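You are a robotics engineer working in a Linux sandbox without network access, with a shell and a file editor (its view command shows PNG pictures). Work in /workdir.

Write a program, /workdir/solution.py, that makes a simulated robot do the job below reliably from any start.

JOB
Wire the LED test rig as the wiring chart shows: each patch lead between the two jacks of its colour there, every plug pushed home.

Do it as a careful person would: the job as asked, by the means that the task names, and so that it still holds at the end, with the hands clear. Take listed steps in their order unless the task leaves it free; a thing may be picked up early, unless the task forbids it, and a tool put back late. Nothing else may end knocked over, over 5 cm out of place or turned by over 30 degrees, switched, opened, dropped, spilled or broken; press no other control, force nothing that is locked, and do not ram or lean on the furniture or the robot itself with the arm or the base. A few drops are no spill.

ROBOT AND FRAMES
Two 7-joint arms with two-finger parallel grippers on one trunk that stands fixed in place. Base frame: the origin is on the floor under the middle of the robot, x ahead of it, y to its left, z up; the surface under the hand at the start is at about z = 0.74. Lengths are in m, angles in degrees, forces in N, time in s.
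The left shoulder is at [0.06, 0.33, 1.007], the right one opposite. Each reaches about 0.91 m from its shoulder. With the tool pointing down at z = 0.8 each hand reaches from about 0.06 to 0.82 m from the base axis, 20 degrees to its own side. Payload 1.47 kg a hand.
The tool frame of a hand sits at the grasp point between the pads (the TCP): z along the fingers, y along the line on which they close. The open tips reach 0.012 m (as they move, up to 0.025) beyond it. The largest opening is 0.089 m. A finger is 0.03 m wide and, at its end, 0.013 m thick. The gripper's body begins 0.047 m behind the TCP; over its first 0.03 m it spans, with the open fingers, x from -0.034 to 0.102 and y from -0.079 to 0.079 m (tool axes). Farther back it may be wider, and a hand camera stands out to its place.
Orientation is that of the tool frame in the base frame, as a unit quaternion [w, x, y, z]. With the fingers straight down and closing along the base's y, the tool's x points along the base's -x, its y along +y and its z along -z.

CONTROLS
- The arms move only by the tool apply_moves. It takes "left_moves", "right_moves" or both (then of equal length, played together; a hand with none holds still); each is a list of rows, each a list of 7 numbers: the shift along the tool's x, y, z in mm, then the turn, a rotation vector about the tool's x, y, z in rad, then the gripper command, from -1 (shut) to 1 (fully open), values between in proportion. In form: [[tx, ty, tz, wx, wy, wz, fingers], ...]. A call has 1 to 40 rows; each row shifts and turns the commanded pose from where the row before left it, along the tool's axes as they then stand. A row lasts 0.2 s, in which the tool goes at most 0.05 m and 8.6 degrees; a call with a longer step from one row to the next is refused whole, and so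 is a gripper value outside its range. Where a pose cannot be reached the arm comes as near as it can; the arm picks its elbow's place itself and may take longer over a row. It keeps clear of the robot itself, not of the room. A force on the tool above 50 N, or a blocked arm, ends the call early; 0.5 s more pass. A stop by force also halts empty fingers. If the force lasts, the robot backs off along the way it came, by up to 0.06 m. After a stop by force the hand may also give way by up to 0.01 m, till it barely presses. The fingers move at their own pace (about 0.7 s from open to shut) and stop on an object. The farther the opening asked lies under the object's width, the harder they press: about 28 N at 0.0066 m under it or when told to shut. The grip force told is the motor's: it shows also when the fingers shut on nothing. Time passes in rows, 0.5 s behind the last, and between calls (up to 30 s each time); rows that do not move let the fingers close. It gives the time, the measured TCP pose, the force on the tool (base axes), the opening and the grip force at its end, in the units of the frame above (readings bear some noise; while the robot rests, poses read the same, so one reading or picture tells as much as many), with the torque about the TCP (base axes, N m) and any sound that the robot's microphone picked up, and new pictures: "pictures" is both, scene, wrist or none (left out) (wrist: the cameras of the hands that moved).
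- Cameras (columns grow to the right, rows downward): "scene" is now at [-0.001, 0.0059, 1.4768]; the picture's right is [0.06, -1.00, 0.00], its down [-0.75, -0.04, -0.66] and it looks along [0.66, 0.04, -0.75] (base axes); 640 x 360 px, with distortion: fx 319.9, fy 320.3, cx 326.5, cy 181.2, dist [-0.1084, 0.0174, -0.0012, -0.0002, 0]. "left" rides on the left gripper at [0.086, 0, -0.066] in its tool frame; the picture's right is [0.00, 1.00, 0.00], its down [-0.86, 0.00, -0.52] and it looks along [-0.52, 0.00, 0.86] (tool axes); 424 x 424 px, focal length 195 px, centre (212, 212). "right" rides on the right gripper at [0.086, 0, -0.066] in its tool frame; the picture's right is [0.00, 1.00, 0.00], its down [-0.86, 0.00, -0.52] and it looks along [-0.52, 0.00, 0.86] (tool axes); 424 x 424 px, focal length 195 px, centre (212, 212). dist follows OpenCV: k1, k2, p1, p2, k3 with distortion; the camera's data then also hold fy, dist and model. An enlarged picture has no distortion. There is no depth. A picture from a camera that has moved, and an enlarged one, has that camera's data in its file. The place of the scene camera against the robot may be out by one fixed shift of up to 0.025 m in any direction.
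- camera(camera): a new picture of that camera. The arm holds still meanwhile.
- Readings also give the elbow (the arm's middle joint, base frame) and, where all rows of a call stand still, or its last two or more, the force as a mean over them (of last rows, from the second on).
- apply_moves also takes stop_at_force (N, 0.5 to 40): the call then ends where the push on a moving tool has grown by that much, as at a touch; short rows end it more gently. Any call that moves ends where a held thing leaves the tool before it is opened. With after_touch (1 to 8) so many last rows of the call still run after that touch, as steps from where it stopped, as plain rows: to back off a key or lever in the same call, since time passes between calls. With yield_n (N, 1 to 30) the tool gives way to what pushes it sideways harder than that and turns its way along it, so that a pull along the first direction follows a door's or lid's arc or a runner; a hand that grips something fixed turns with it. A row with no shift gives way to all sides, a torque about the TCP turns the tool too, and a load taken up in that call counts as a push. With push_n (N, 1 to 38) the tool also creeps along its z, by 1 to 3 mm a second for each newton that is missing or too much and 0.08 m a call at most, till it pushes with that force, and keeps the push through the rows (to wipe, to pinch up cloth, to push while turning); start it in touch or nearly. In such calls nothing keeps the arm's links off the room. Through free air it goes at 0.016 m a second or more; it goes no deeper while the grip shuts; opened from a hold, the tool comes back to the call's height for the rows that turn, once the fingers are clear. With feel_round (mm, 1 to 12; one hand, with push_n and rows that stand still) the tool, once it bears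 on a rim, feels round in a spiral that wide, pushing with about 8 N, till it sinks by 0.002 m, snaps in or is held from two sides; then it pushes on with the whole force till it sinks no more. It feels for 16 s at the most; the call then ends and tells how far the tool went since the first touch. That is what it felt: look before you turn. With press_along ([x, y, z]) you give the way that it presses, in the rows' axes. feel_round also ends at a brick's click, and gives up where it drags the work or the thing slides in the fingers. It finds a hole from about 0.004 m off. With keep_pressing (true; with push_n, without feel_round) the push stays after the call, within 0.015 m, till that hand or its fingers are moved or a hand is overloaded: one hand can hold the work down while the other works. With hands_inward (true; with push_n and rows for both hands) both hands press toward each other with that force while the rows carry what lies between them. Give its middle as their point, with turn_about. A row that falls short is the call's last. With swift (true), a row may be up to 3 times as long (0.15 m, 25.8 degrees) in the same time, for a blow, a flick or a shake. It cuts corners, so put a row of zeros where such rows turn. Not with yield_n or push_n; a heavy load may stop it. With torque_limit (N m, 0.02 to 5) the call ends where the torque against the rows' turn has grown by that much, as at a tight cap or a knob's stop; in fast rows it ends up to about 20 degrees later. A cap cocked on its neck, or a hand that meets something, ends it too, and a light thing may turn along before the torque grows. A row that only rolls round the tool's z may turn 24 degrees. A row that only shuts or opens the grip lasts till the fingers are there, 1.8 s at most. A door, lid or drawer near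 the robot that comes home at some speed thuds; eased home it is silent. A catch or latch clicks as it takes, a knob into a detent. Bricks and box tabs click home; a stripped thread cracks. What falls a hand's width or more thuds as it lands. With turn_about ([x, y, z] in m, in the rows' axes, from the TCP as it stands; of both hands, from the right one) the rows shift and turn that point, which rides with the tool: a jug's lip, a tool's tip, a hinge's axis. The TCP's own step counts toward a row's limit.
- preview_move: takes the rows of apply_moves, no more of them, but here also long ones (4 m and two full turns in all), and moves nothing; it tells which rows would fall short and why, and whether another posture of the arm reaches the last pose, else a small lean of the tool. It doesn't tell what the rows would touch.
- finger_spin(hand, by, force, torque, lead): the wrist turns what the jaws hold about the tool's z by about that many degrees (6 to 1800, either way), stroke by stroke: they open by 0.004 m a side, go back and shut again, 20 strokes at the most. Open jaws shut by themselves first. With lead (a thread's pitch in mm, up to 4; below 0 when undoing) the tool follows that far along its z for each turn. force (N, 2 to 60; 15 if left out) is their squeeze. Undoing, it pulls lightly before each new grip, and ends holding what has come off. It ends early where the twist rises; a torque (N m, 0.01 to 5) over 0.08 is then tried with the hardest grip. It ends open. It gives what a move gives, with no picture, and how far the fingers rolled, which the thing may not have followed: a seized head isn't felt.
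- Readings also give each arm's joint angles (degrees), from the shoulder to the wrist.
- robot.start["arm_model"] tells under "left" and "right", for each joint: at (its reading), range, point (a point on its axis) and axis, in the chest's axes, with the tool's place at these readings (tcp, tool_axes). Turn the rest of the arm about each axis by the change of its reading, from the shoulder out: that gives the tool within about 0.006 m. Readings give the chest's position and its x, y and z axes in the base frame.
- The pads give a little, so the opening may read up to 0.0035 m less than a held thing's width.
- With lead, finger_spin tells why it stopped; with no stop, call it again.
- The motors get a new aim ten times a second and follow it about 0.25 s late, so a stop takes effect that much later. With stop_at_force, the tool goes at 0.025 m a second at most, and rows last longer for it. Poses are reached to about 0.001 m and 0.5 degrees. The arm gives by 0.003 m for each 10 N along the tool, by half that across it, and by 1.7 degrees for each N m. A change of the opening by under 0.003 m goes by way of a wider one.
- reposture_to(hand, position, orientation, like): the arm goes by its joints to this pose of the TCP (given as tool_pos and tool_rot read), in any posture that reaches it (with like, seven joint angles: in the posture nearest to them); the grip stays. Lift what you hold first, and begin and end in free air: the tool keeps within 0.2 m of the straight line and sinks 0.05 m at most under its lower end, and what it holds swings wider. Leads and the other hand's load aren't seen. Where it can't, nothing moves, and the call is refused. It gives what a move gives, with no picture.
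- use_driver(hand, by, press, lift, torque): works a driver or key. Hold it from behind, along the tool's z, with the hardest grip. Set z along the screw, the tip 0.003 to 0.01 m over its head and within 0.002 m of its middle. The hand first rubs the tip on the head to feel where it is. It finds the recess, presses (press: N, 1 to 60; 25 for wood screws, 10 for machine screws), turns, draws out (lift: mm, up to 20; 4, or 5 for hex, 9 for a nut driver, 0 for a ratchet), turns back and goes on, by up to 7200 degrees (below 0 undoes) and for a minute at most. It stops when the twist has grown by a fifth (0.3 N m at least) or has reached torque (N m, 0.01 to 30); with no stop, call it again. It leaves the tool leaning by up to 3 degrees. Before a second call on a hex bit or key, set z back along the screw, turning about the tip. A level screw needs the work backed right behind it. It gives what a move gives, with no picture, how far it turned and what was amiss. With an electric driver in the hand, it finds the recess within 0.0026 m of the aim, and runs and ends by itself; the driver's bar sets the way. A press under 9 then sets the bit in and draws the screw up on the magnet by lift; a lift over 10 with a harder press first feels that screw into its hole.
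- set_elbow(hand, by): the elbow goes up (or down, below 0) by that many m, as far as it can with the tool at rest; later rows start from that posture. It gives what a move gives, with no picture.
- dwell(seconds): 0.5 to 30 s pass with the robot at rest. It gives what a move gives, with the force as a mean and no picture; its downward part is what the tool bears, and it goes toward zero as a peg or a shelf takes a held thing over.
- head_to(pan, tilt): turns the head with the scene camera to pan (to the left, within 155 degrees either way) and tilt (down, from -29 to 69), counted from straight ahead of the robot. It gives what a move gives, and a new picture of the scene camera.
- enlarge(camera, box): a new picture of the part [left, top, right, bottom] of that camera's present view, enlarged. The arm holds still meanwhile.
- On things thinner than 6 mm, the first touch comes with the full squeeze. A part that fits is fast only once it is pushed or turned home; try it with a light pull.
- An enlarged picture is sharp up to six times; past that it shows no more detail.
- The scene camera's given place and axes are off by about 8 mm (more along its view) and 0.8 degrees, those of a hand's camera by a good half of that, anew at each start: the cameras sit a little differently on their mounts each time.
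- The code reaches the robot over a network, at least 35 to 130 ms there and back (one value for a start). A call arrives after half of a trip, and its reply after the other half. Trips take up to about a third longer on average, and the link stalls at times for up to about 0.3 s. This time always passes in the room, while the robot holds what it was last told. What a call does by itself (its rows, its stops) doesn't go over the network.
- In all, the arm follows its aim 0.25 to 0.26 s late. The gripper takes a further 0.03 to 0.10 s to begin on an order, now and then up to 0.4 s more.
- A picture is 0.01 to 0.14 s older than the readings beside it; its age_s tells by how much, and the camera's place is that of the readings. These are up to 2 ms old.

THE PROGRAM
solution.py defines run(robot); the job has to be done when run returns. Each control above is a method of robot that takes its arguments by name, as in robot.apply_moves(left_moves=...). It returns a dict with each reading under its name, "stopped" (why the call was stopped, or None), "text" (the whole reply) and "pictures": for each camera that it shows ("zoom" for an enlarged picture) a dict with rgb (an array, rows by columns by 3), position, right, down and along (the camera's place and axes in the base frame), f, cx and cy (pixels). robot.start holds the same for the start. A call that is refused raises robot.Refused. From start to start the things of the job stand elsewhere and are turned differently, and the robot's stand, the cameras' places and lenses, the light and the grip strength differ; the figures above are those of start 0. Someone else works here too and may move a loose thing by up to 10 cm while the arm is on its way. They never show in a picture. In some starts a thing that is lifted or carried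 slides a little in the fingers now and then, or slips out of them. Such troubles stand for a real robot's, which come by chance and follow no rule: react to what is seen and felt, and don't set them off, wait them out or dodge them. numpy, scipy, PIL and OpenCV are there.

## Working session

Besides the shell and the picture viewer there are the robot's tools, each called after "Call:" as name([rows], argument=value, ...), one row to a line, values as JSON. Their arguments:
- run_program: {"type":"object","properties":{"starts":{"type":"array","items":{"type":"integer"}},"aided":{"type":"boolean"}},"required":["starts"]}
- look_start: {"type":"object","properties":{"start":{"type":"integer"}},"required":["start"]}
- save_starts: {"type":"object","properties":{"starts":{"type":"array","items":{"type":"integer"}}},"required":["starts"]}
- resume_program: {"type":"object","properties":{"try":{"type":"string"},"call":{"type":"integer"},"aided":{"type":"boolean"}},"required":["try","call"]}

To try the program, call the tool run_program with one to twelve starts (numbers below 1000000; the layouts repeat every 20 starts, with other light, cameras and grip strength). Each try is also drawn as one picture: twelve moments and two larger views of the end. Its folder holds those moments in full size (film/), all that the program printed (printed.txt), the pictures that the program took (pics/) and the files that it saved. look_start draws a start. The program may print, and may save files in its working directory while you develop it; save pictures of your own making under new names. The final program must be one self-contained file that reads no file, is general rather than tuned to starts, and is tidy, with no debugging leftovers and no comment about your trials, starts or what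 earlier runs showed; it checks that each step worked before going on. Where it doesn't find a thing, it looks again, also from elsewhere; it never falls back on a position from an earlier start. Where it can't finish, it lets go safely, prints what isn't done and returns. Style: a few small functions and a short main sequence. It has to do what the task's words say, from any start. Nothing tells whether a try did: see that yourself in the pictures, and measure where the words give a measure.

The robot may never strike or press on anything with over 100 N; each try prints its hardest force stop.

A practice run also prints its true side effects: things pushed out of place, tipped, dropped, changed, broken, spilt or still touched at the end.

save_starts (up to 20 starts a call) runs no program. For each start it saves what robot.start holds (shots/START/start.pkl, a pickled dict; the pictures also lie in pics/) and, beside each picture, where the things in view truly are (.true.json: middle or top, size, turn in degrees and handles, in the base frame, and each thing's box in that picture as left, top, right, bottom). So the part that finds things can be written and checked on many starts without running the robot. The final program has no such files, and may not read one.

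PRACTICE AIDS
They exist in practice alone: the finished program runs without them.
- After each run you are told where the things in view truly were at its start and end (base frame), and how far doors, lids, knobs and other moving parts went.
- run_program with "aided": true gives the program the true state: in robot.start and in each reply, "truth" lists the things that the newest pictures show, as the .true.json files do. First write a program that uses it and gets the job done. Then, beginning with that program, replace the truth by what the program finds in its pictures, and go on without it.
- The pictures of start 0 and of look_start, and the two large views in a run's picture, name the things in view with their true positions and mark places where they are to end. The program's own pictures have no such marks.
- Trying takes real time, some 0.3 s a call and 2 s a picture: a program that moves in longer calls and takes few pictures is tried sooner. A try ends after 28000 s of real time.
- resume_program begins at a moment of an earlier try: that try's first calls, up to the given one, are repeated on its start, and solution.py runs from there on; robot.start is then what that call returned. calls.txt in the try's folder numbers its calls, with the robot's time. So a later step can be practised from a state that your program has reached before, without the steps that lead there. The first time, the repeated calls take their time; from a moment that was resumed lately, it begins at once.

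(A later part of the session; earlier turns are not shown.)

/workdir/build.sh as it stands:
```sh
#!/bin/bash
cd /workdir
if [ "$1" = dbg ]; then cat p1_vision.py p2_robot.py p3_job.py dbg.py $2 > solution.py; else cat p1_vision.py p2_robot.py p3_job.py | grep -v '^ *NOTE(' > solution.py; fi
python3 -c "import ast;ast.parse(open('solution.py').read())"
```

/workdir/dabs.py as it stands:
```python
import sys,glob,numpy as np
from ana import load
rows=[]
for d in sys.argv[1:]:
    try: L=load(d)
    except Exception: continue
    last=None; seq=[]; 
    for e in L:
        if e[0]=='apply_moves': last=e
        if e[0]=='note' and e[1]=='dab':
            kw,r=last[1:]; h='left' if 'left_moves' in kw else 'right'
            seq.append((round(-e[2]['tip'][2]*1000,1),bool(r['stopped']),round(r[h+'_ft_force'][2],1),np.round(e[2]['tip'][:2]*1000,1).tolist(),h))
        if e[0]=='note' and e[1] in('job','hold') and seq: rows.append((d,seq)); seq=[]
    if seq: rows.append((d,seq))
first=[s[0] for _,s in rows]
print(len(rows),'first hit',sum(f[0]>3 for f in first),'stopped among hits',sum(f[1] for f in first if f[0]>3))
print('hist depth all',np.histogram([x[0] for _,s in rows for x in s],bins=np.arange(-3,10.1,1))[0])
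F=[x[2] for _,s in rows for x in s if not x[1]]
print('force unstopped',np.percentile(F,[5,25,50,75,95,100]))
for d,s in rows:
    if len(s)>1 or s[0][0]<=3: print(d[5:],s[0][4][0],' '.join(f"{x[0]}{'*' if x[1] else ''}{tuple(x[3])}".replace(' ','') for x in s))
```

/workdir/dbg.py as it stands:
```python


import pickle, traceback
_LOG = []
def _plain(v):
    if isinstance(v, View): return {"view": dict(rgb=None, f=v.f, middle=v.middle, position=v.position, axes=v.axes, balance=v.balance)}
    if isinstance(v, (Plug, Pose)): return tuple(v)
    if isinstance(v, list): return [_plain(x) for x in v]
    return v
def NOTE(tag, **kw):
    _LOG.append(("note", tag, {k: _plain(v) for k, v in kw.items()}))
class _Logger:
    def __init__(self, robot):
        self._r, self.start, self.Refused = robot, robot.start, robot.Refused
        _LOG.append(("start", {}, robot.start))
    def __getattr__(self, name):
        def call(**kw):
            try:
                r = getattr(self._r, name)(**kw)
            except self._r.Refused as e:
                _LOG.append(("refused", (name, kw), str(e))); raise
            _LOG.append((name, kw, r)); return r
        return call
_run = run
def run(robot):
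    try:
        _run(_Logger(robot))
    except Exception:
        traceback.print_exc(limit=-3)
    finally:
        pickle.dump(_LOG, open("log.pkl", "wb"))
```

Call:
run_program(starts=[21,24,25,100,101,103,106,107,108,120], aided=true)

```text
start 21: the program ran to its end; ended at 555 s after 302 calls; force stops 0; side effects: none; picture: runs/030_start21/film.png
truly, at the start (base frame, m): red patch lead middle [0.537, -0.137, 0.743]; red banana plug middle [0.525, 0.055, 0.746], turned -77.0 degrees; red banana plug middle [0.548, -0.329, 0.746], turned -76.0 degrees; yellow patch lead middle [0.446, -0.09, 0.743]; yellow banana plug middle [0.442, 0.103, 0.746], turned -105.0 degrees; yellow banana plug middle [0.451, -0.282, 0.746], turned -78.0 degrees; green patch lead middle [0.59, -0.119, 0.743]; green banana plug middle [0.592, 0.074, 0.746], turned -77.0 degrees; green banana plug middle [0.588, -0.311, 0.746], turned -73.0 degrees; blue patch lead middle [0.488, -0.083, 0.743]; blue banana plug middle [0.488, 0.109, 0.746], turned -109.0 degrees; blue banana plug middle [0.487, -0.276, 0.746], turned -77.0 degrees; smoothing capacitor middle [0.465, 0.176, 0.765], turned -90.0 degrees; heat sink middle [0.545, 0.18, 0.791], turned -90.0 degrees; smoothing capacitor middle [0.465, 0.23, 0.765], turned -90.0 degrees; fuse carrier middle [0.545, 0.233, 0.765], turned -90.0 degrees
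truly, at the end (base frame, m): red patch lead middle [0.679, -0.053, 0.854]; red banana plug middle [0.646, 0.063, 0.795], turned -10.0 degrees; red banana plug middle [0.646, -0.169, 0.795], turned -173.0 degrees; yellow patch lead middle [0.642, -0.302, 0.833]; yellow banana plug middle [0.646, -0.217, 0.795], turned -15.0 degrees; yellow banana plug middle [0.646, -0.285, 0.795], turned -178.0 degrees; green patch lead middle [0.657, -0.192, 0.858]; green banana plug middle [0.646, -0.053, 0.795], turned -14.0 degrees; green banana plug middle [0.646, -0.333, 0.795], turned 180.0 degrees; blue patch lead middle [0.638, -0.026, 0.808]; blue banana plug middle [0.646, 0.015, 0.795], turned -11.0 degrees; blue banana plug middle [0.646, -0.101, 0.795], turned -171.0 degrees; yellow duster middle [0.399, -0.541, 0.761]; square rectifier middle [0.465, 0.284, 0.755], turned -90.0 degrees; supply chassis middle [0.53, 0.475, 0.774], turned -90.0 degrees; cube relay middle [0.545, 0.284, 0.78], turned -90.0 degrees
All four leads are plugged in.

start 24: the program ran to its end; ended at 415 s after 233 calls; force stops 0; side effects: none; picture: runs/030_start24/film.png
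truly, at the start (base frame, m): red patch lead middle [0.477, -0.092, 0.743]; red banana plug middle [0.476, 0.101, 0.746], turned -81.0 degrees; red banana plug middle [0.477, -0.284, 0.746], turned -79.0 degrees; yellow patch lead middle [0.389, -0.036, 0.743]; yellow banana plug middle [0.402, 0.156, 0.746], turned -111.0 degrees; yellow banana plug middle [0.375, -0.228, 0.746], turned -83.0 degrees; green patch lead middle [0.528, -0.032, 0.743]; green banana plug middle [0.529, 0.161, 0.746], turned -77.0 degrees; green banana plug middle [0.527, -0.224, 0.746], turned -73.0 degrees; blue patch lead middle [0.444, -0.085, 0.743]; blue banana plug middle [0.444, 0.108, 0.746], turned -105.0 degrees; blue banana plug middle [0.444, -0.277, 0.746], turned -81.0 degrees; heat sink middle [0.495, 0.23, 0.791], turned -90.0 degrees; smoothing capacitor middle [0.415, 0.226, 0.765], turned -90.0 degrees; smoothing capacitor middle [0.415, 0.28, 0.765], turned -90.0 degrees; fuse carrier middle [0.495, 0.283, 0.765], turned -90.0 degrees
truly, at the end (base frame, m): red patch lead middle [0.602, 0.0, 0.84]; red banana plug middle [0.596, 0.113, 0.795], turned -9.0 degrees; red banana plug middle [0.596, -0.119, 0.795], turned -171.0 degrees; yellow patch lead middle [0.591, -0.253, 0.836]; yellow banana plug middle [0.596, -0.167, 0.795], turned -15.0 degrees; yellow banana plug middle [0.596, -0.235, 0.795], turned -175.0 degrees; green patch lead middle [0.604, -0.142, 0.86]; green banana plug middle [0.596, -0.003, 0.795], turned -14.0 degrees; green banana plug middle [0.596, -0.283, 0.795], turned -178.0 degrees; blue patch lead middle [0.612, 0.01, 0.9]; blue banana plug middle [0.596, 0.065, 0.795], turned -10.0 degrees; blue banana plug middle [0.596, -0.051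, 0.795], turned -170.0 degrees; yellow duster middle [0.349, -0.491, 0.761]; cube relay middle [0.495, 0.334, 0.78], turned -90.0 degrees; square rectifier middle [0.415, 0.334, 0.755], turned -90.0 degrees; smoothing capacitor middle [0.415, 0.28, 0.765], turned -90.0 degrees
All four leads are plugged in.

start 25: the program ran to its end; ended at 452 s after 244 calls; force stops 0; side effects: none; picture: runs/030_start25/film.png
truly, at the start (base frame, m): red patch lead middle [0.481, -0.119, 0.743]; red banana plug middle [0.485, 0.074, 0.746], turned -82.0 degrees; red banana plug middle [0.477, -0.311, 0.746], turned -80.0 degrees; yellow patch lead middle [0.386, -0.132, 0.743]; yellow banana plug middle [0.378, 0.06, 0.746], turned -104.0 degrees; yellow banana plug middle [0.395, -0.325, 0.746], turned -77.0 degrees; green patch lead middle [0.529, -0.117, 0.743]; green banana plug middle [0.522, 0.075, 0.746], turned -75.0 degrees; green banana plug middle [0.535, -0.309, 0.746], turned -71.0 degrees; blue patch lead middle [0.435, -0.137, 0.743]; blue banana plug middle [0.427, 0.056, 0.746], turned -106.0 degrees; blue banana plug middle [0.442, -0.329, 0.746], turned -74.0 degrees; heat sink middle [0.495, 0.18, 0.791], turned -90.0 degrees; smoothing capacitor middle [0.415, 0.176, 0.765], turned -90.0 degrees; blue screen cloth middle [0.569, -0.534, 0.75]; smoothing capacitor middle [0.415, 0.23, 0.765], turned -90.0 degrees
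truly, at the end (base frame, m): red patch lead middle [0.635, -0.049, 0.858]; red banana plug middle [0.596, 0.063, 0.795], turned -10.0 degrees; red banana plug middle [0.596, -0.169, 0.795], turned -173.0 degrees; yellow patch lead middle [0.589, -0.296, 0.822]; yellow banana plug middle [0.596, -0.217, 0.795], turned -15.0 degrees; yellow banana plug middle [0.596, -0.285, 0.795], turned -178.0 degrees; green patch lead middle [0.608, -0.192, 0.858]; green banana plug middle [0.596, -0.053, 0.795], turned -13.0 degrees; green banana plug middle [0.596, -0.333, 0.795], turned 179.0 degrees; blue patch lead middle [0.639, -0.03, 0.855]; blue banana plug middle [0.596, 0.015, 0.795], turned -12.0 degrees; blue banana plug middle [0.596, -0.101, 0.795], turned -171.0 degrees; yellow duster middle [0.349, -0.541, 0.761]; supply chassis middle [0.48, 0.475, 0.774], turned -90.0 degrees; cube relay middle [0.495, 0.284, 0.78], turned -90.0 degrees; square rectifier middle [0.415, 0.284, 0.755], turned -90.0 degrees
All four leads are plugged in.

start 100: the program ran to its end; ended at 543 s after 286 calls; force stops 0; side effects: none; picture: runs/030_start100/film.png
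truly, at the start (base frame, m): red patch lead middle [0.592, 0.003, 0.743]; red banana plug middle [0.594, 0.195, 0.746], turned -82.0 degrees; red banana plug middle [0.59, -0.19, 0.746], turned -80.0 degrees; yellow patch lead middle [0.503, -0.027, 0.743]; yellow banana plug middle [0.508, 0.166, 0.746], turned -108.0 degrees; yellow banana plug middle [0.498, -0.219, 0.746], turned -81.0 degrees; green patch lead middle [0.632, -0.003, 0.743]; green banana plug middle [0.628, 0.19, 0.746], turned -75.0 degrees; green banana plug middle [0.636, -0.195, 0.746], turned -72.0 degrees; blue patch lead middle [0.558, -0.019, 0.743]; blue banana plug middle [0.558, 0.173, 0.746], turned -109.0 degrees; blue banana plug middle [0.556, -0.212, 0.746], turned -77.0 degrees; smoothing capacitor middle [0.515, 0.276, 0.765], turned -90.0 degrees; yellow duster middle [0.449, -0.441, 0.761]; smoothing capacitor middle [0.515, 0.33, 0.765], turned -90.0 degrees; heat sink middle [0.595, 0.28, 0.791], turned -90.0 degrees
truly, at the end (base frame, m): red patch lead middle [0.73, 0.051, 0.862]; red banana plug middle [0.696, 0.163, 0.795], turned -6.0 degrees; red banana plug middle [0.696, -0.069, 0.795], turned -171.0 degrees; yellow patch lead middle [0.689, -0.196, 0.822]; yellow banana plug middle [0.696, -0.117, 0.795], turned -15.0 degrees; yellow banana plug middle [0.696, -0.185, 0.795], turned -175.0 degrees; green patch lead middle [0.71, -0.093, 0.858]; green banana plug middle [0.696, 0.047, 0.795], turned -10.0 degrees; green banana plug middle [0.696, -0.233, 0.795], turned -176.0 degrees; blue patch lead middle [0.745, 0.068, 0.859]; blue banana plug middle [0.696, 0.115, 0.795], turned -7.0 degrees; blue banana plug middle [0.696, -0.001, 0.795], turned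 -169.0 degrees; yellow duster middle [0.449, -0.441, 0.761]; square rectifier middle [0.515, 0.384, 0.755], turned -90.0 degrees; smoothing capacitor middle [0.515, 0.33, 0.765], turned -90.0 degrees; smoothing capacitor middle [0.515, 0.276, 0.765], turned -90.0 degrees
All four leads are plugged in.

start 101: the program ran to its end; ended at 488 s after 268 calls; force stops 0; side effects: none; picture: runs/030_start101/film.png
truly, at the start (base frame, m): red patch lead middle [0.537, -0.137, 0.743]; red banana plug middle [0.525, 0.055, 0.746], turned -77.0 degrees; red banana plug middle [0.548, -0.329, 0.746], turned -76.0 degrees; yellow patch lead middle [0.446, -0.09, 0.743]; yellow banana plug middle [0.442, 0.103, 0.746], turned -105.0 degrees; yellow banana plug middle [0.451, -0.282, 0.746], turned -78.0 degrees; green patch lead middle [0.59, -0.119, 0.743]; green banana plug middle [0.592, 0.074, 0.746], turned -77.0 degrees; green banana plug middle [0.588, -0.311, 0.746], turned -73.0 degrees; blue patch lead middle [0.488, -0.083, 0.743]; blue banana plug middle [0.488, 0.109, 0.746], turned -109.0 degrees; blue banana plug middle [0.487, -0.276, 0.746], turned -77.0 degrees; heat sink middle [0.545, 0.18, 0.791], turned -90.0 degrees; smoothing capacitor middle [0.465, 0.176, 0.765], turned -90.0 degrees; smoothing capacitor middle [0.465, 0.23, 0.765], turned -90.0 degrees; fuse carrier middle [0.545, 0.233, 0.765], turned -90.0 degrees
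truly, at the end (base frame, m): red patch lead middle [0.652, -0.049, 0.839]; red banana plug middle [0.646, 0.063, 0.795], turned -10.0 degrees; red banana plug middle [0.646, -0.169, 0.795], turned -173.0 degrees; yellow patch lead middle [0.639, -0.296, 0.822]; yellow banana plug middle [0.646, -0.217, 0.795], turned -15.0 degrees; yellow banana plug middle [0.646, -0.285, 0.795], turned -178.0 degrees; green patch lead middle [0.655, -0.192, 0.86]; green banana plug middle [0.646, -0.053, 0.795], turned -14.0 degrees; green banana plug middle [0.646, -0.333, 0.795], turned -179.0 degrees; blue patch lead middle [0.635, -0.024, 0.81]; blue banana plug middle [0.646, 0.015, 0.795], turned -11.0 degrees; blue banana plug middle [0.646, -0.101, 0.795], turned -171.0 degrees; yellow duster middle [0.399, -0.541, 0.761]; square rectifier middle [0.465, 0.284, 0.755], turned -90.0 degrees; supply chassis middle [0.53, 0.475, 0.774], turned -90.0 degrees; cube relay middle [0.545, 0.284, 0.78], turned -90.0 degrees
All four leads are plugged in.

start 103: the program ran to its end; ended at 454 s after 252 calls; force stops 0; side effects: none; picture: runs/030_start103/film.png
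truly, at the start (base frame, m): red patch lead middle [0.532, 0.037, 0.743]; red banana plug middle [0.527, 0.229, 0.746], turned -79.0 degrees; red banana plug middle [0.537, -0.156, 0.746], turned -78.0 degrees; yellow patch lead middle [0.443, 0.019, 0.743]; yellow banana plug middle [0.441, 0.211, 0.746], turned -106.0 degrees; yellow banana plug middle [0.445, -0.173, 0.746], turned -79.0 degrees; green patch lead middle [0.59, 0.027, 0.743]; green banana plug middle [0.595, 0.219, 0.746], turned -78.0 degrees; green banana plug middle [0.585, -0.166, 0.746], turned -74.0 degrees; blue patch lead middle [0.486, 0.015, 0.743]; blue banana plug middle [0.474, 0.207, 0.746], turned -105.0 degrees; blue banana plug middle [0.498, -0.178, 0.746], turned -73.0 degrees; yellow duster middle [0.399, -0.391, 0.761]; smoothing capacitor middle [0.465, 0.326, 0.765], turned -90.0 degrees; heat sink middle [0.545, 0.33, 0.791], turned -90.0 degrees; blue screen cloth middle [0.619, -0.384, 0.75]
truly, at the end (base frame, m): red patch lead middle [0.683, 0.103, 0.858]; red banana plug middle [0.646, 0.213, 0.795], turned -4.0 degrees; red banana plug middle [0.646, -0.019, 0.795], turned -169.0 degrees; yellow patch lead middle [0.639, -0.145, 0.821]; yellow banana plug middle [0.646, -0.067, 0.795], turned -14.0 degrees; yellow banana plug middle [0.646, -0.135, 0.795], turned -173.0 degrees; green patch lead middle [0.659, -0.042, 0.857]; green banana plug middle [0.646, 0.097, 0.795], turned -9.0 degrees; green banana plug middle [0.646, -0.183, 0.795], turned -174.0 degrees; blue patch lead middle [0.679, 0.131, 0.859]; blue banana plug middle [0.646, 0.165, 0.795], turned -6.0 degrees; blue banana plug middle [0.646, 0.049, 0.795], turned -166.0 degrees; yellow duster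 middle [0.399, -0.391, 0.761]; smoothing capacitor middle [0.465, 0.38, 0.765], turned -90.0 degrees; square rectifier middle [0.465, 0.434, 0.755], turned -90.0 degrees; smoothing capacitor middle [0.465, 0.326, 0.765], turned -90.0 degrees
All four leads are plugged in.

start 106: the program ran to its end; ended at 434 s after 244 calls; force stops 0; side effects: none; picture: runs/030_start106/film.png
truly, at the start (base frame, m): red patch lead middle [0.485, -0.082, 0.743]; red banana plug middle [0.483, 0.111, 0.746], turned -80.0 degrees; red banana plug middle [0.487, -0.274, 0.746], turned -78.0 degrees; yellow patch lead middle [0.399, -0.096, 0.743]; yellow banana plug middle [0.389, 0.097, 0.746], turned -104.0 degrees; yellow banana plug middle [0.408, -0.288, 0.746], turned -77.0 degrees; green patch lead middle [0.532, -0.043, 0.743]; green banana plug middle [0.527, 0.15, 0.746], turned -75.0 degrees; green banana plug middle [0.537, -0.235, 0.746], turned -71.0 degrees; blue patch lead middle [0.44, -0.091, 0.743]; blue banana plug middle [0.434, 0.102, 0.746], turned -107.0 degrees; blue banana plug middle [0.446, -0.283, 0.746], turned -75.0 degrees; heat sink middle [0.495, 0.23, 0.791], turned -90.0 degrees; smoothing capacitor middle [0.415, 0.226, 0.765], turned -90.0 degrees; smoothing capacitor middle [0.415, 0.28, 0.765], turned -90.0 degrees; fuse carrier middle [0.495, 0.283, 0.765], turned -90.0 degrees
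truly, at the end (base frame, m): red patch lead middle [0.602, -0.001, 0.84]; red banana plug middle [0.596, 0.113, 0.795], turned -8.0 degrees; red banana plug middle [0.596, -0.119, 0.795], turned -171.0 degrees; yellow patch lead middle [0.589, -0.246, 0.821]; yellow banana plug middle [0.596, -0.167, 0.795], turned -14.0 degrees; yellow banana plug middle [0.596, -0.235, 0.795], turned -176.0 degrees; green patch lead middle [0.605, -0.142, 0.86]; green banana plug middle [0.596, -0.003, 0.795], turned -12.0 degrees; green banana plug middle [0.596, -0.283, 0.795], turned -178.0 degrees; blue patch lead middle [0.614, 0.011, 0.899]; blue banana plug middle [0.596, 0.065, 0.795], turned -10.0 degrees; blue banana plug middle [0.596, -0.051, 0.795], turned -169.0 degrees; yellow duster middle [0.349, -0.491, 0.761]; cube relay middle [0.495, 0.334, 0.78], turned -90.0 degrees; square rectifier middle [0.415, 0.334, 0.755], turned -90.0 degrees; smoothing capacitor middle [0.415, 0.28, 0.765], turned -90.0 degrees
All four leads are plugged in.

start 107: the program ran to its end; ended at 483 s after 259 calls; force stops 0; side effects: none; picture: runs/030_start107/film.png
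truly, at the start (base frame, m): red patch lead middle [0.585, 0.013, 0.743]; red banana plug middle [0.58, 0.205, 0.746], turned -79.0 degrees; red banana plug middle [0.59, -0.179, 0.746], turned -77.0 degrees; yellow patch lead middle [0.504, 0.014, 0.743]; yellow banana plug middle [0.505, 0.206, 0.746], turned -107.0 degrees; yellow banana plug middle [0.503, -0.179, 0.746], turned -80.0 degrees; green patch lead middle [0.635, 0.042, 0.743]; green banana plug middle [0.629, 0.234, 0.746], turned -75.0 degrees; green banana plug middle [0.641, -0.151, 0.746], turned -71.0 degrees; blue patch lead middle [0.548, 0.001, 0.743]; blue banana plug middle [0.547, 0.194, 0.746], turned -108.0 degrees; blue banana plug middle [0.549, -0.191, 0.746], turned -76.0 degrees; smoothing capacitor middle [0.515, 0.326, 0.765], turned -90.0 degrees; heat sink middle [0.595, 0.33, 0.791], turned -90.0 degrees; smoothing capacitor middle [0.515, 0.38, 0.765], turned -90.0 degrees; fuse carrier middle [0.595, 0.383, 0.765], turned -90.0 degrees
truly, at the end (base frame, m): red patch lead middle [0.702, 0.103, 0.839]; red banana plug middle [0.696, 0.213, 0.795], turned -4.0 degrees; red banana plug middle [0.696, -0.019, 0.795], turned -170.0 degrees; yellow patch lead middle [0.689, -0.145, 0.821]; yellow banana plug middle [0.696, -0.067, 0.795], turned -12.0 degrees; yellow banana plug middle [0.696, -0.135, 0.795], turned -173.0 degrees; green patch lead middle [0.705, -0.042, 0.86]; green banana plug middle [0.696, 0.097, 0.795], turned -8.0 degrees; green banana plug middle [0.696, -0.183, 0.795], turned -176.0 degrees; blue patch lead middle [0.715, 0.109, 0.899]; blue banana plug middle [0.696, 0.165, 0.795], turned -6.0 degrees; blue banana plug middle [0.696, 0.049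, 0.795], turned -168.0 degrees; yellow duster middle [0.449, -0.391, 0.761]; smoothing capacitor middle [0.515, 0.38, 0.765], turned -90.0 degrees; square rectifier middle [0.515, 0.434, 0.755], turned -90.0 degrees; smoothing capacitor middle [0.515, 0.326, 0.765], turned -90.0 degrees
All four leads are plugged in.

start 108: the program ran to its end; ended at 503 s after 280 calls; force stops 0; side effects: none; picture: runs/030_start108/film.png
truly, at the start (base frame, m): red patch lead middle [0.54, -0.101, 0.743]; red banana plug middle [0.537, 0.091, 0.746], turned -80.0 degrees; red banana plug middle [0.542, -0.294, 0.746], turned -78.0 degrees; yellow patch lead middle [0.44, -0.088, 0.743]; yellow banana plug middle [0.432, 0.104, 0.746], turned -104.0 degrees; yellow banana plug middle [0.449, -0.28, 0.746], turned -77.0 degrees; green patch lead middle [0.585, -0.085, 0.743]; green banana plug middle [0.577, 0.107, 0.746], turned -74.0 degrees; green banana plug middle [0.593, -0.277, 0.746], turned -70.0 degrees; blue patch lead middle [0.495, -0.044, 0.743]; blue banana plug middle [0.487, 0.148, 0.746], turned -107.0 degrees; blue banana plug middle [0.501, -0.237, 0.746], turned -75.0 degrees; heat sink middle [0.545, 0.23, 0.791], turned -90.0 degrees; smoothing capacitor middle [0.465, 0.226, 0.765], turned -90.0 degrees; smoothing capacitor middle [0.465, 0.28, 0.765], turned -90.0 degrees; fuse carrier middle [0.545, 0.283, 0.765], turned -90.0 degrees
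truly, at the end (base frame, m): red patch lead middle [0.676, -0.004, 0.869]; red banana plug middle [0.646, 0.113, 0.795], turned -9.0 degrees; red banana plug middle [0.646, -0.119, 0.795], turned -172.0 degrees; yellow patch lead middle [0.639, -0.246, 0.821]; yellow banana plug middle [0.646, -0.167, 0.795], turned -15.0 degrees; yellow banana plug middle [0.646, -0.235, 0.795], turned -177.0 degrees; green patch lead middle [0.658, -0.143, 0.857]; green banana plug middle [0.646, -0.003, 0.795], turned -12.0 degrees; green banana plug middle [0.646, -0.283, 0.795], turned -178.0 degrees; blue patch lead middle [0.639, 0.023, 0.81]; blue banana plug middle [0.646, 0.065, 0.795], turned -11.0 degrees; blue banana plug middle [0.646, -0.051, 0.795], turned -170.0 degrees; yellow duster middle [0.399, -0.491, 0.761]; square rectifier middle [0.465, 0.334, 0.755], turned -90.0 degrees; smoothing capacitor middle [0.465, 0.28, 0.765], turned -90.0 degrees; cube relay middle [0.545, 0.334, 0.78], turned -90.0 degrees
All four leads are plugged in.

start 120: the program ran to its end; ended at 470 s after 262 calls; force stops 0; side effects: none; picture: runs/030_start120/film.png
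truly, at the start (base frame, m): red patch lead middle [0.592, 0.003, 0.743]; red banana plug middle [0.594, 0.195, 0.746], turned -82.0 degrees; red banana plug middle [0.59, -0.19, 0.746], turned -80.0 degrees; yellow patch lead middle [0.503, -0.027, 0.743]; yellow banana plug middle [0.508, 0.166, 0.746], turned -108.0 degrees; yellow banana plug middle [0.498, -0.219, 0.746], turned -81.0 degrees; green patch lead middle [0.632, -0.003, 0.743]; green banana plug middle [0.628, 0.19, 0.746], turned -75.0 degrees; green banana plug middle [0.636, -0.195, 0.746], turned -72.0 degrees; blue patch lead middle [0.558, -0.019, 0.743]; blue banana plug middle [0.558, 0.173, 0.746], turned -109.0 degrees; blue banana plug middle [0.556, -0.212, 0.746], turned -77.0 degrees; smoothing capacitor middle [0.515, 0.276, 0.765], turned -90.0 degrees; smoothing capacitor middle [0.515, 0.33, 0.765], turned -90.0 degrees; heat sink middle [0.595, 0.28, 0.791], turned -90.0 degrees; fuse carrier middle [0.595, 0.333, 0.765], turned -90.0 degrees
truly, at the end (base frame, m): red patch lead middle [0.735, 0.051, 0.858]; red banana plug middle [0.696, 0.163, 0.795], turned -6.0 degrees; red banana plug middle [0.696, -0.069, 0.795], turned -171.0 degrees; yellow patch lead middle [0.689, -0.196, 0.821]; yellow banana plug middle [0.696, -0.117, 0.795], turned -15.0 degrees; yellow banana plug middle [0.696, -0.185, 0.795], turned -174.0 degrees; green patch lead middle [0.709, -0.092, 0.857]; green banana plug middle [0.696, 0.047, 0.795], turned -9.0 degrees; green banana plug middle [0.696, -0.233, 0.795], turned -176.0 degrees; blue patch lead middle [0.739, 0.067, 0.857]; blue banana plug middle [0.696, 0.115, 0.795], turned -8.0 degrees; blue banana plug middle [0.696, -0.001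, 0.795], turned -169.0 degrees; yellow duster middle [0.449, -0.441, 0.761]; square rectifier middle [0.515, 0.384, 0.755], turned -90.0 degrees; smoothing capacitor middle [0.515, 0.33, 0.765], turned -90.0 degrees; smoothing capacitor middle [0.515, 0.276, 0.765], turned -90.0 degrees
All four leads are plugged in.
```

```bash
cd /workdir && cp good_v7.py solution.py && python3 dabs.py runs/030_* | cut -c1-220; N=40 python3 rep.py runs/030_* | grep -v " home (" | cut -c1-210
```

```text
80 first hit 75 stopped among hits 3
hist depth all [ 0  0  0  5  6  3  4  0  1 15 12 24 27]
force unstopped [1.7 2.2 2.6 3.4 4.2 4.6]
030_start100 l 3.1*(-0.8,0.5) 0.6*(2.7,-1.2) 8.3(-0.6,0.7)
030_start100 l 3.0*(-0.7,0.4) 0.6*(2.5,-0.1) 8.8(-0.9,0.5)
030_start100 l 1.8*(-0.5,0.2) 0.3*(2.8,-0.2) 9.4(-1.3,0.3)
030_start100 l 2.8*(-0.3,1.1) 1.2*(1.0,0.9) 2.7*(-0.2,1.0) 8.6(-0.4,1.5)
030_start107 l 2.0*(-0.2,0.0) 0.3*(3.6,0.1) 6.6(-0.7,0.5)
030_start108 r 3.6*(-0.1,0.3) 1.3*(2.2,-1.4) 7.1(-0.3,0.3)
030_start21 l 1.6*(0.7,0.4) -0.0*(2.8,-0.2) 10.0(-0.2,-0.2)
030_start21 r 3.2*(0.2,0.2) 1.2*(2.8,0.6) 1.7*(-1.7,0.6) 6.9(0.1,0.1)
== runs/030_start100 down [2, -1, 3, 1, -1, 1, 0, 0, 1, 0] tip [-17, -17, -17, -17, -17, -17, -17, -17]
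   89 r ('green', 7) force [1.5, 0.6, 4.8]
== runs/030_start101 down [4, 2, 3, 0, 0, 0, 0, 0, 0, 0, 0] tip [-16, -18, -18, -18, -18, -18, -18, -17]
   9 l None left hand out of rea(row 6: the arm is stretched; short by 0.005 m and 3.0 degrees)
   58 l ('green', 2) SLID [-2.   0.3 -0.3] tilt 8 F [0.4, -0.2, -1.1] z 0.851
   177 ('blue', 1) event ('left', 0, -25.0, 0.015, array([-163.,  249.,  -41.]), 139, array([-160.,  200.,  -41.]))
== runs/030_start103 down [9, 4, 3, 0, 1, 1, 0, 0, -1, 0] tip [-17, -17, -18, -18, -18, -17, -18, -18]
== runs/030_start106 down [2, 3, -1, 0, 0, 0, -1, 0, 0] tip [-18, -18, -18, -18, -18, -18, -18, -19]
== runs/030_start107 down [3, -1, 2, 0, 0, 1, 0, 0, 0, 0] tip [-18, -18, -18, -17, -18, -18, -18, -17]
== runs/030_start108 down [1, 3, 1, 0, 1, 0, 0, 0, 1, 0] tip [-18, -18, -18, -18, -18, -18, -18, -18]
   9 l None left hand out of rea(row 6: the arm is stretched; short by 0.004 m and 2.0 degrees)
   184 ('blue', 1) event ('left', 0, -25.0, 0.013, array([-165.,  239.,  -41.]), 144, array([-160.,  200.,  -41.]))
== runs/030_start120 down [0, 3, 0, 1, 0, 0, 0, 0, -1] tip [-17, -18, -17, -17, -17, -17, -17, -18]
   9 l None left hand out of rea(row 6: the arm is stretched; short by 0.005 m and 3.0 degrees)
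== runs/030_start21 down [4, 0, 3, 0, 0, 1, 1, 0, 1, 0, 0] tip [-18, -19, -19, -17, -18, -17, -19, -18]
   9 l None left hand out of rea(row 6: the arm is stretched; short by 0.004 m and 2.0 degrees)
   208 ('blue', 1) event ('left', 0, -25.0, 0.015, array([-159.,  247.,  -41.]), 141, array([-160.,  200.,  -41.]))
== runs/030_start24 down [1, 0, 1, 1, 1, 1, 0, 1] tip [-18, -18, -18, -17, -17, -18, -18, -18]
== runs/030_start25 down [0, 3, -1, 0, 0, 0, 0, -1, 1] tip [-19, -18, -18, -18, -18, -18, -19, -17]
```

```bash
cd /workdir && for i in 1_vision 2_robot 3_job; do cp p$i.py old_p${i%%_*}_v8.py; done && ./build.sh && cmp solution.py cand_v8.py && diff good_v7.py solution.py
```

```text
317c317
<     """The lying plugs of a colour in a view, as (score, plug); resting_place tells where one could be."""
---
>     """The lying plugs of a colour wholly in a view, as (score, plug); resting_place tells where one could be."""
322c322,325
<         if centre is None or not 1.2e-4 < area / view.pixels_per_metre(centre) ** 2 < 9e-4:
---
>         if centre is None:
>             continue
>         scale = view.pixels_per_metre(centre)
>         if not (1.2e-4 < area / scale ** 2 < 9e-4 and view.shows(centre, BODY_HALF[0] * scale)):
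372c375
< LIGHT_PUSH, FIRM_PUSH = 16, 28
---
> DAB_PUSH, LIGHT_PUSH, FIRM_PUSH = 9, 16, 28
882,883c885,886
<         hand.glide(at_jack(hand, rig, number, held, (back, left, -0.008)), step=0.0008, stop_at_force=5)
<         if not hand.holding or pin_depth(hand, rig, number, held) > 0.003:
---
>         hand.glide(at_jack(hand, rig, number, held, (back, left, -0.01)), step=0.0008, stop_at_force=DAB_PUSH)
>         if not hand.holding or pin_depth(hand, rig, number, held) > 0.0045:
```

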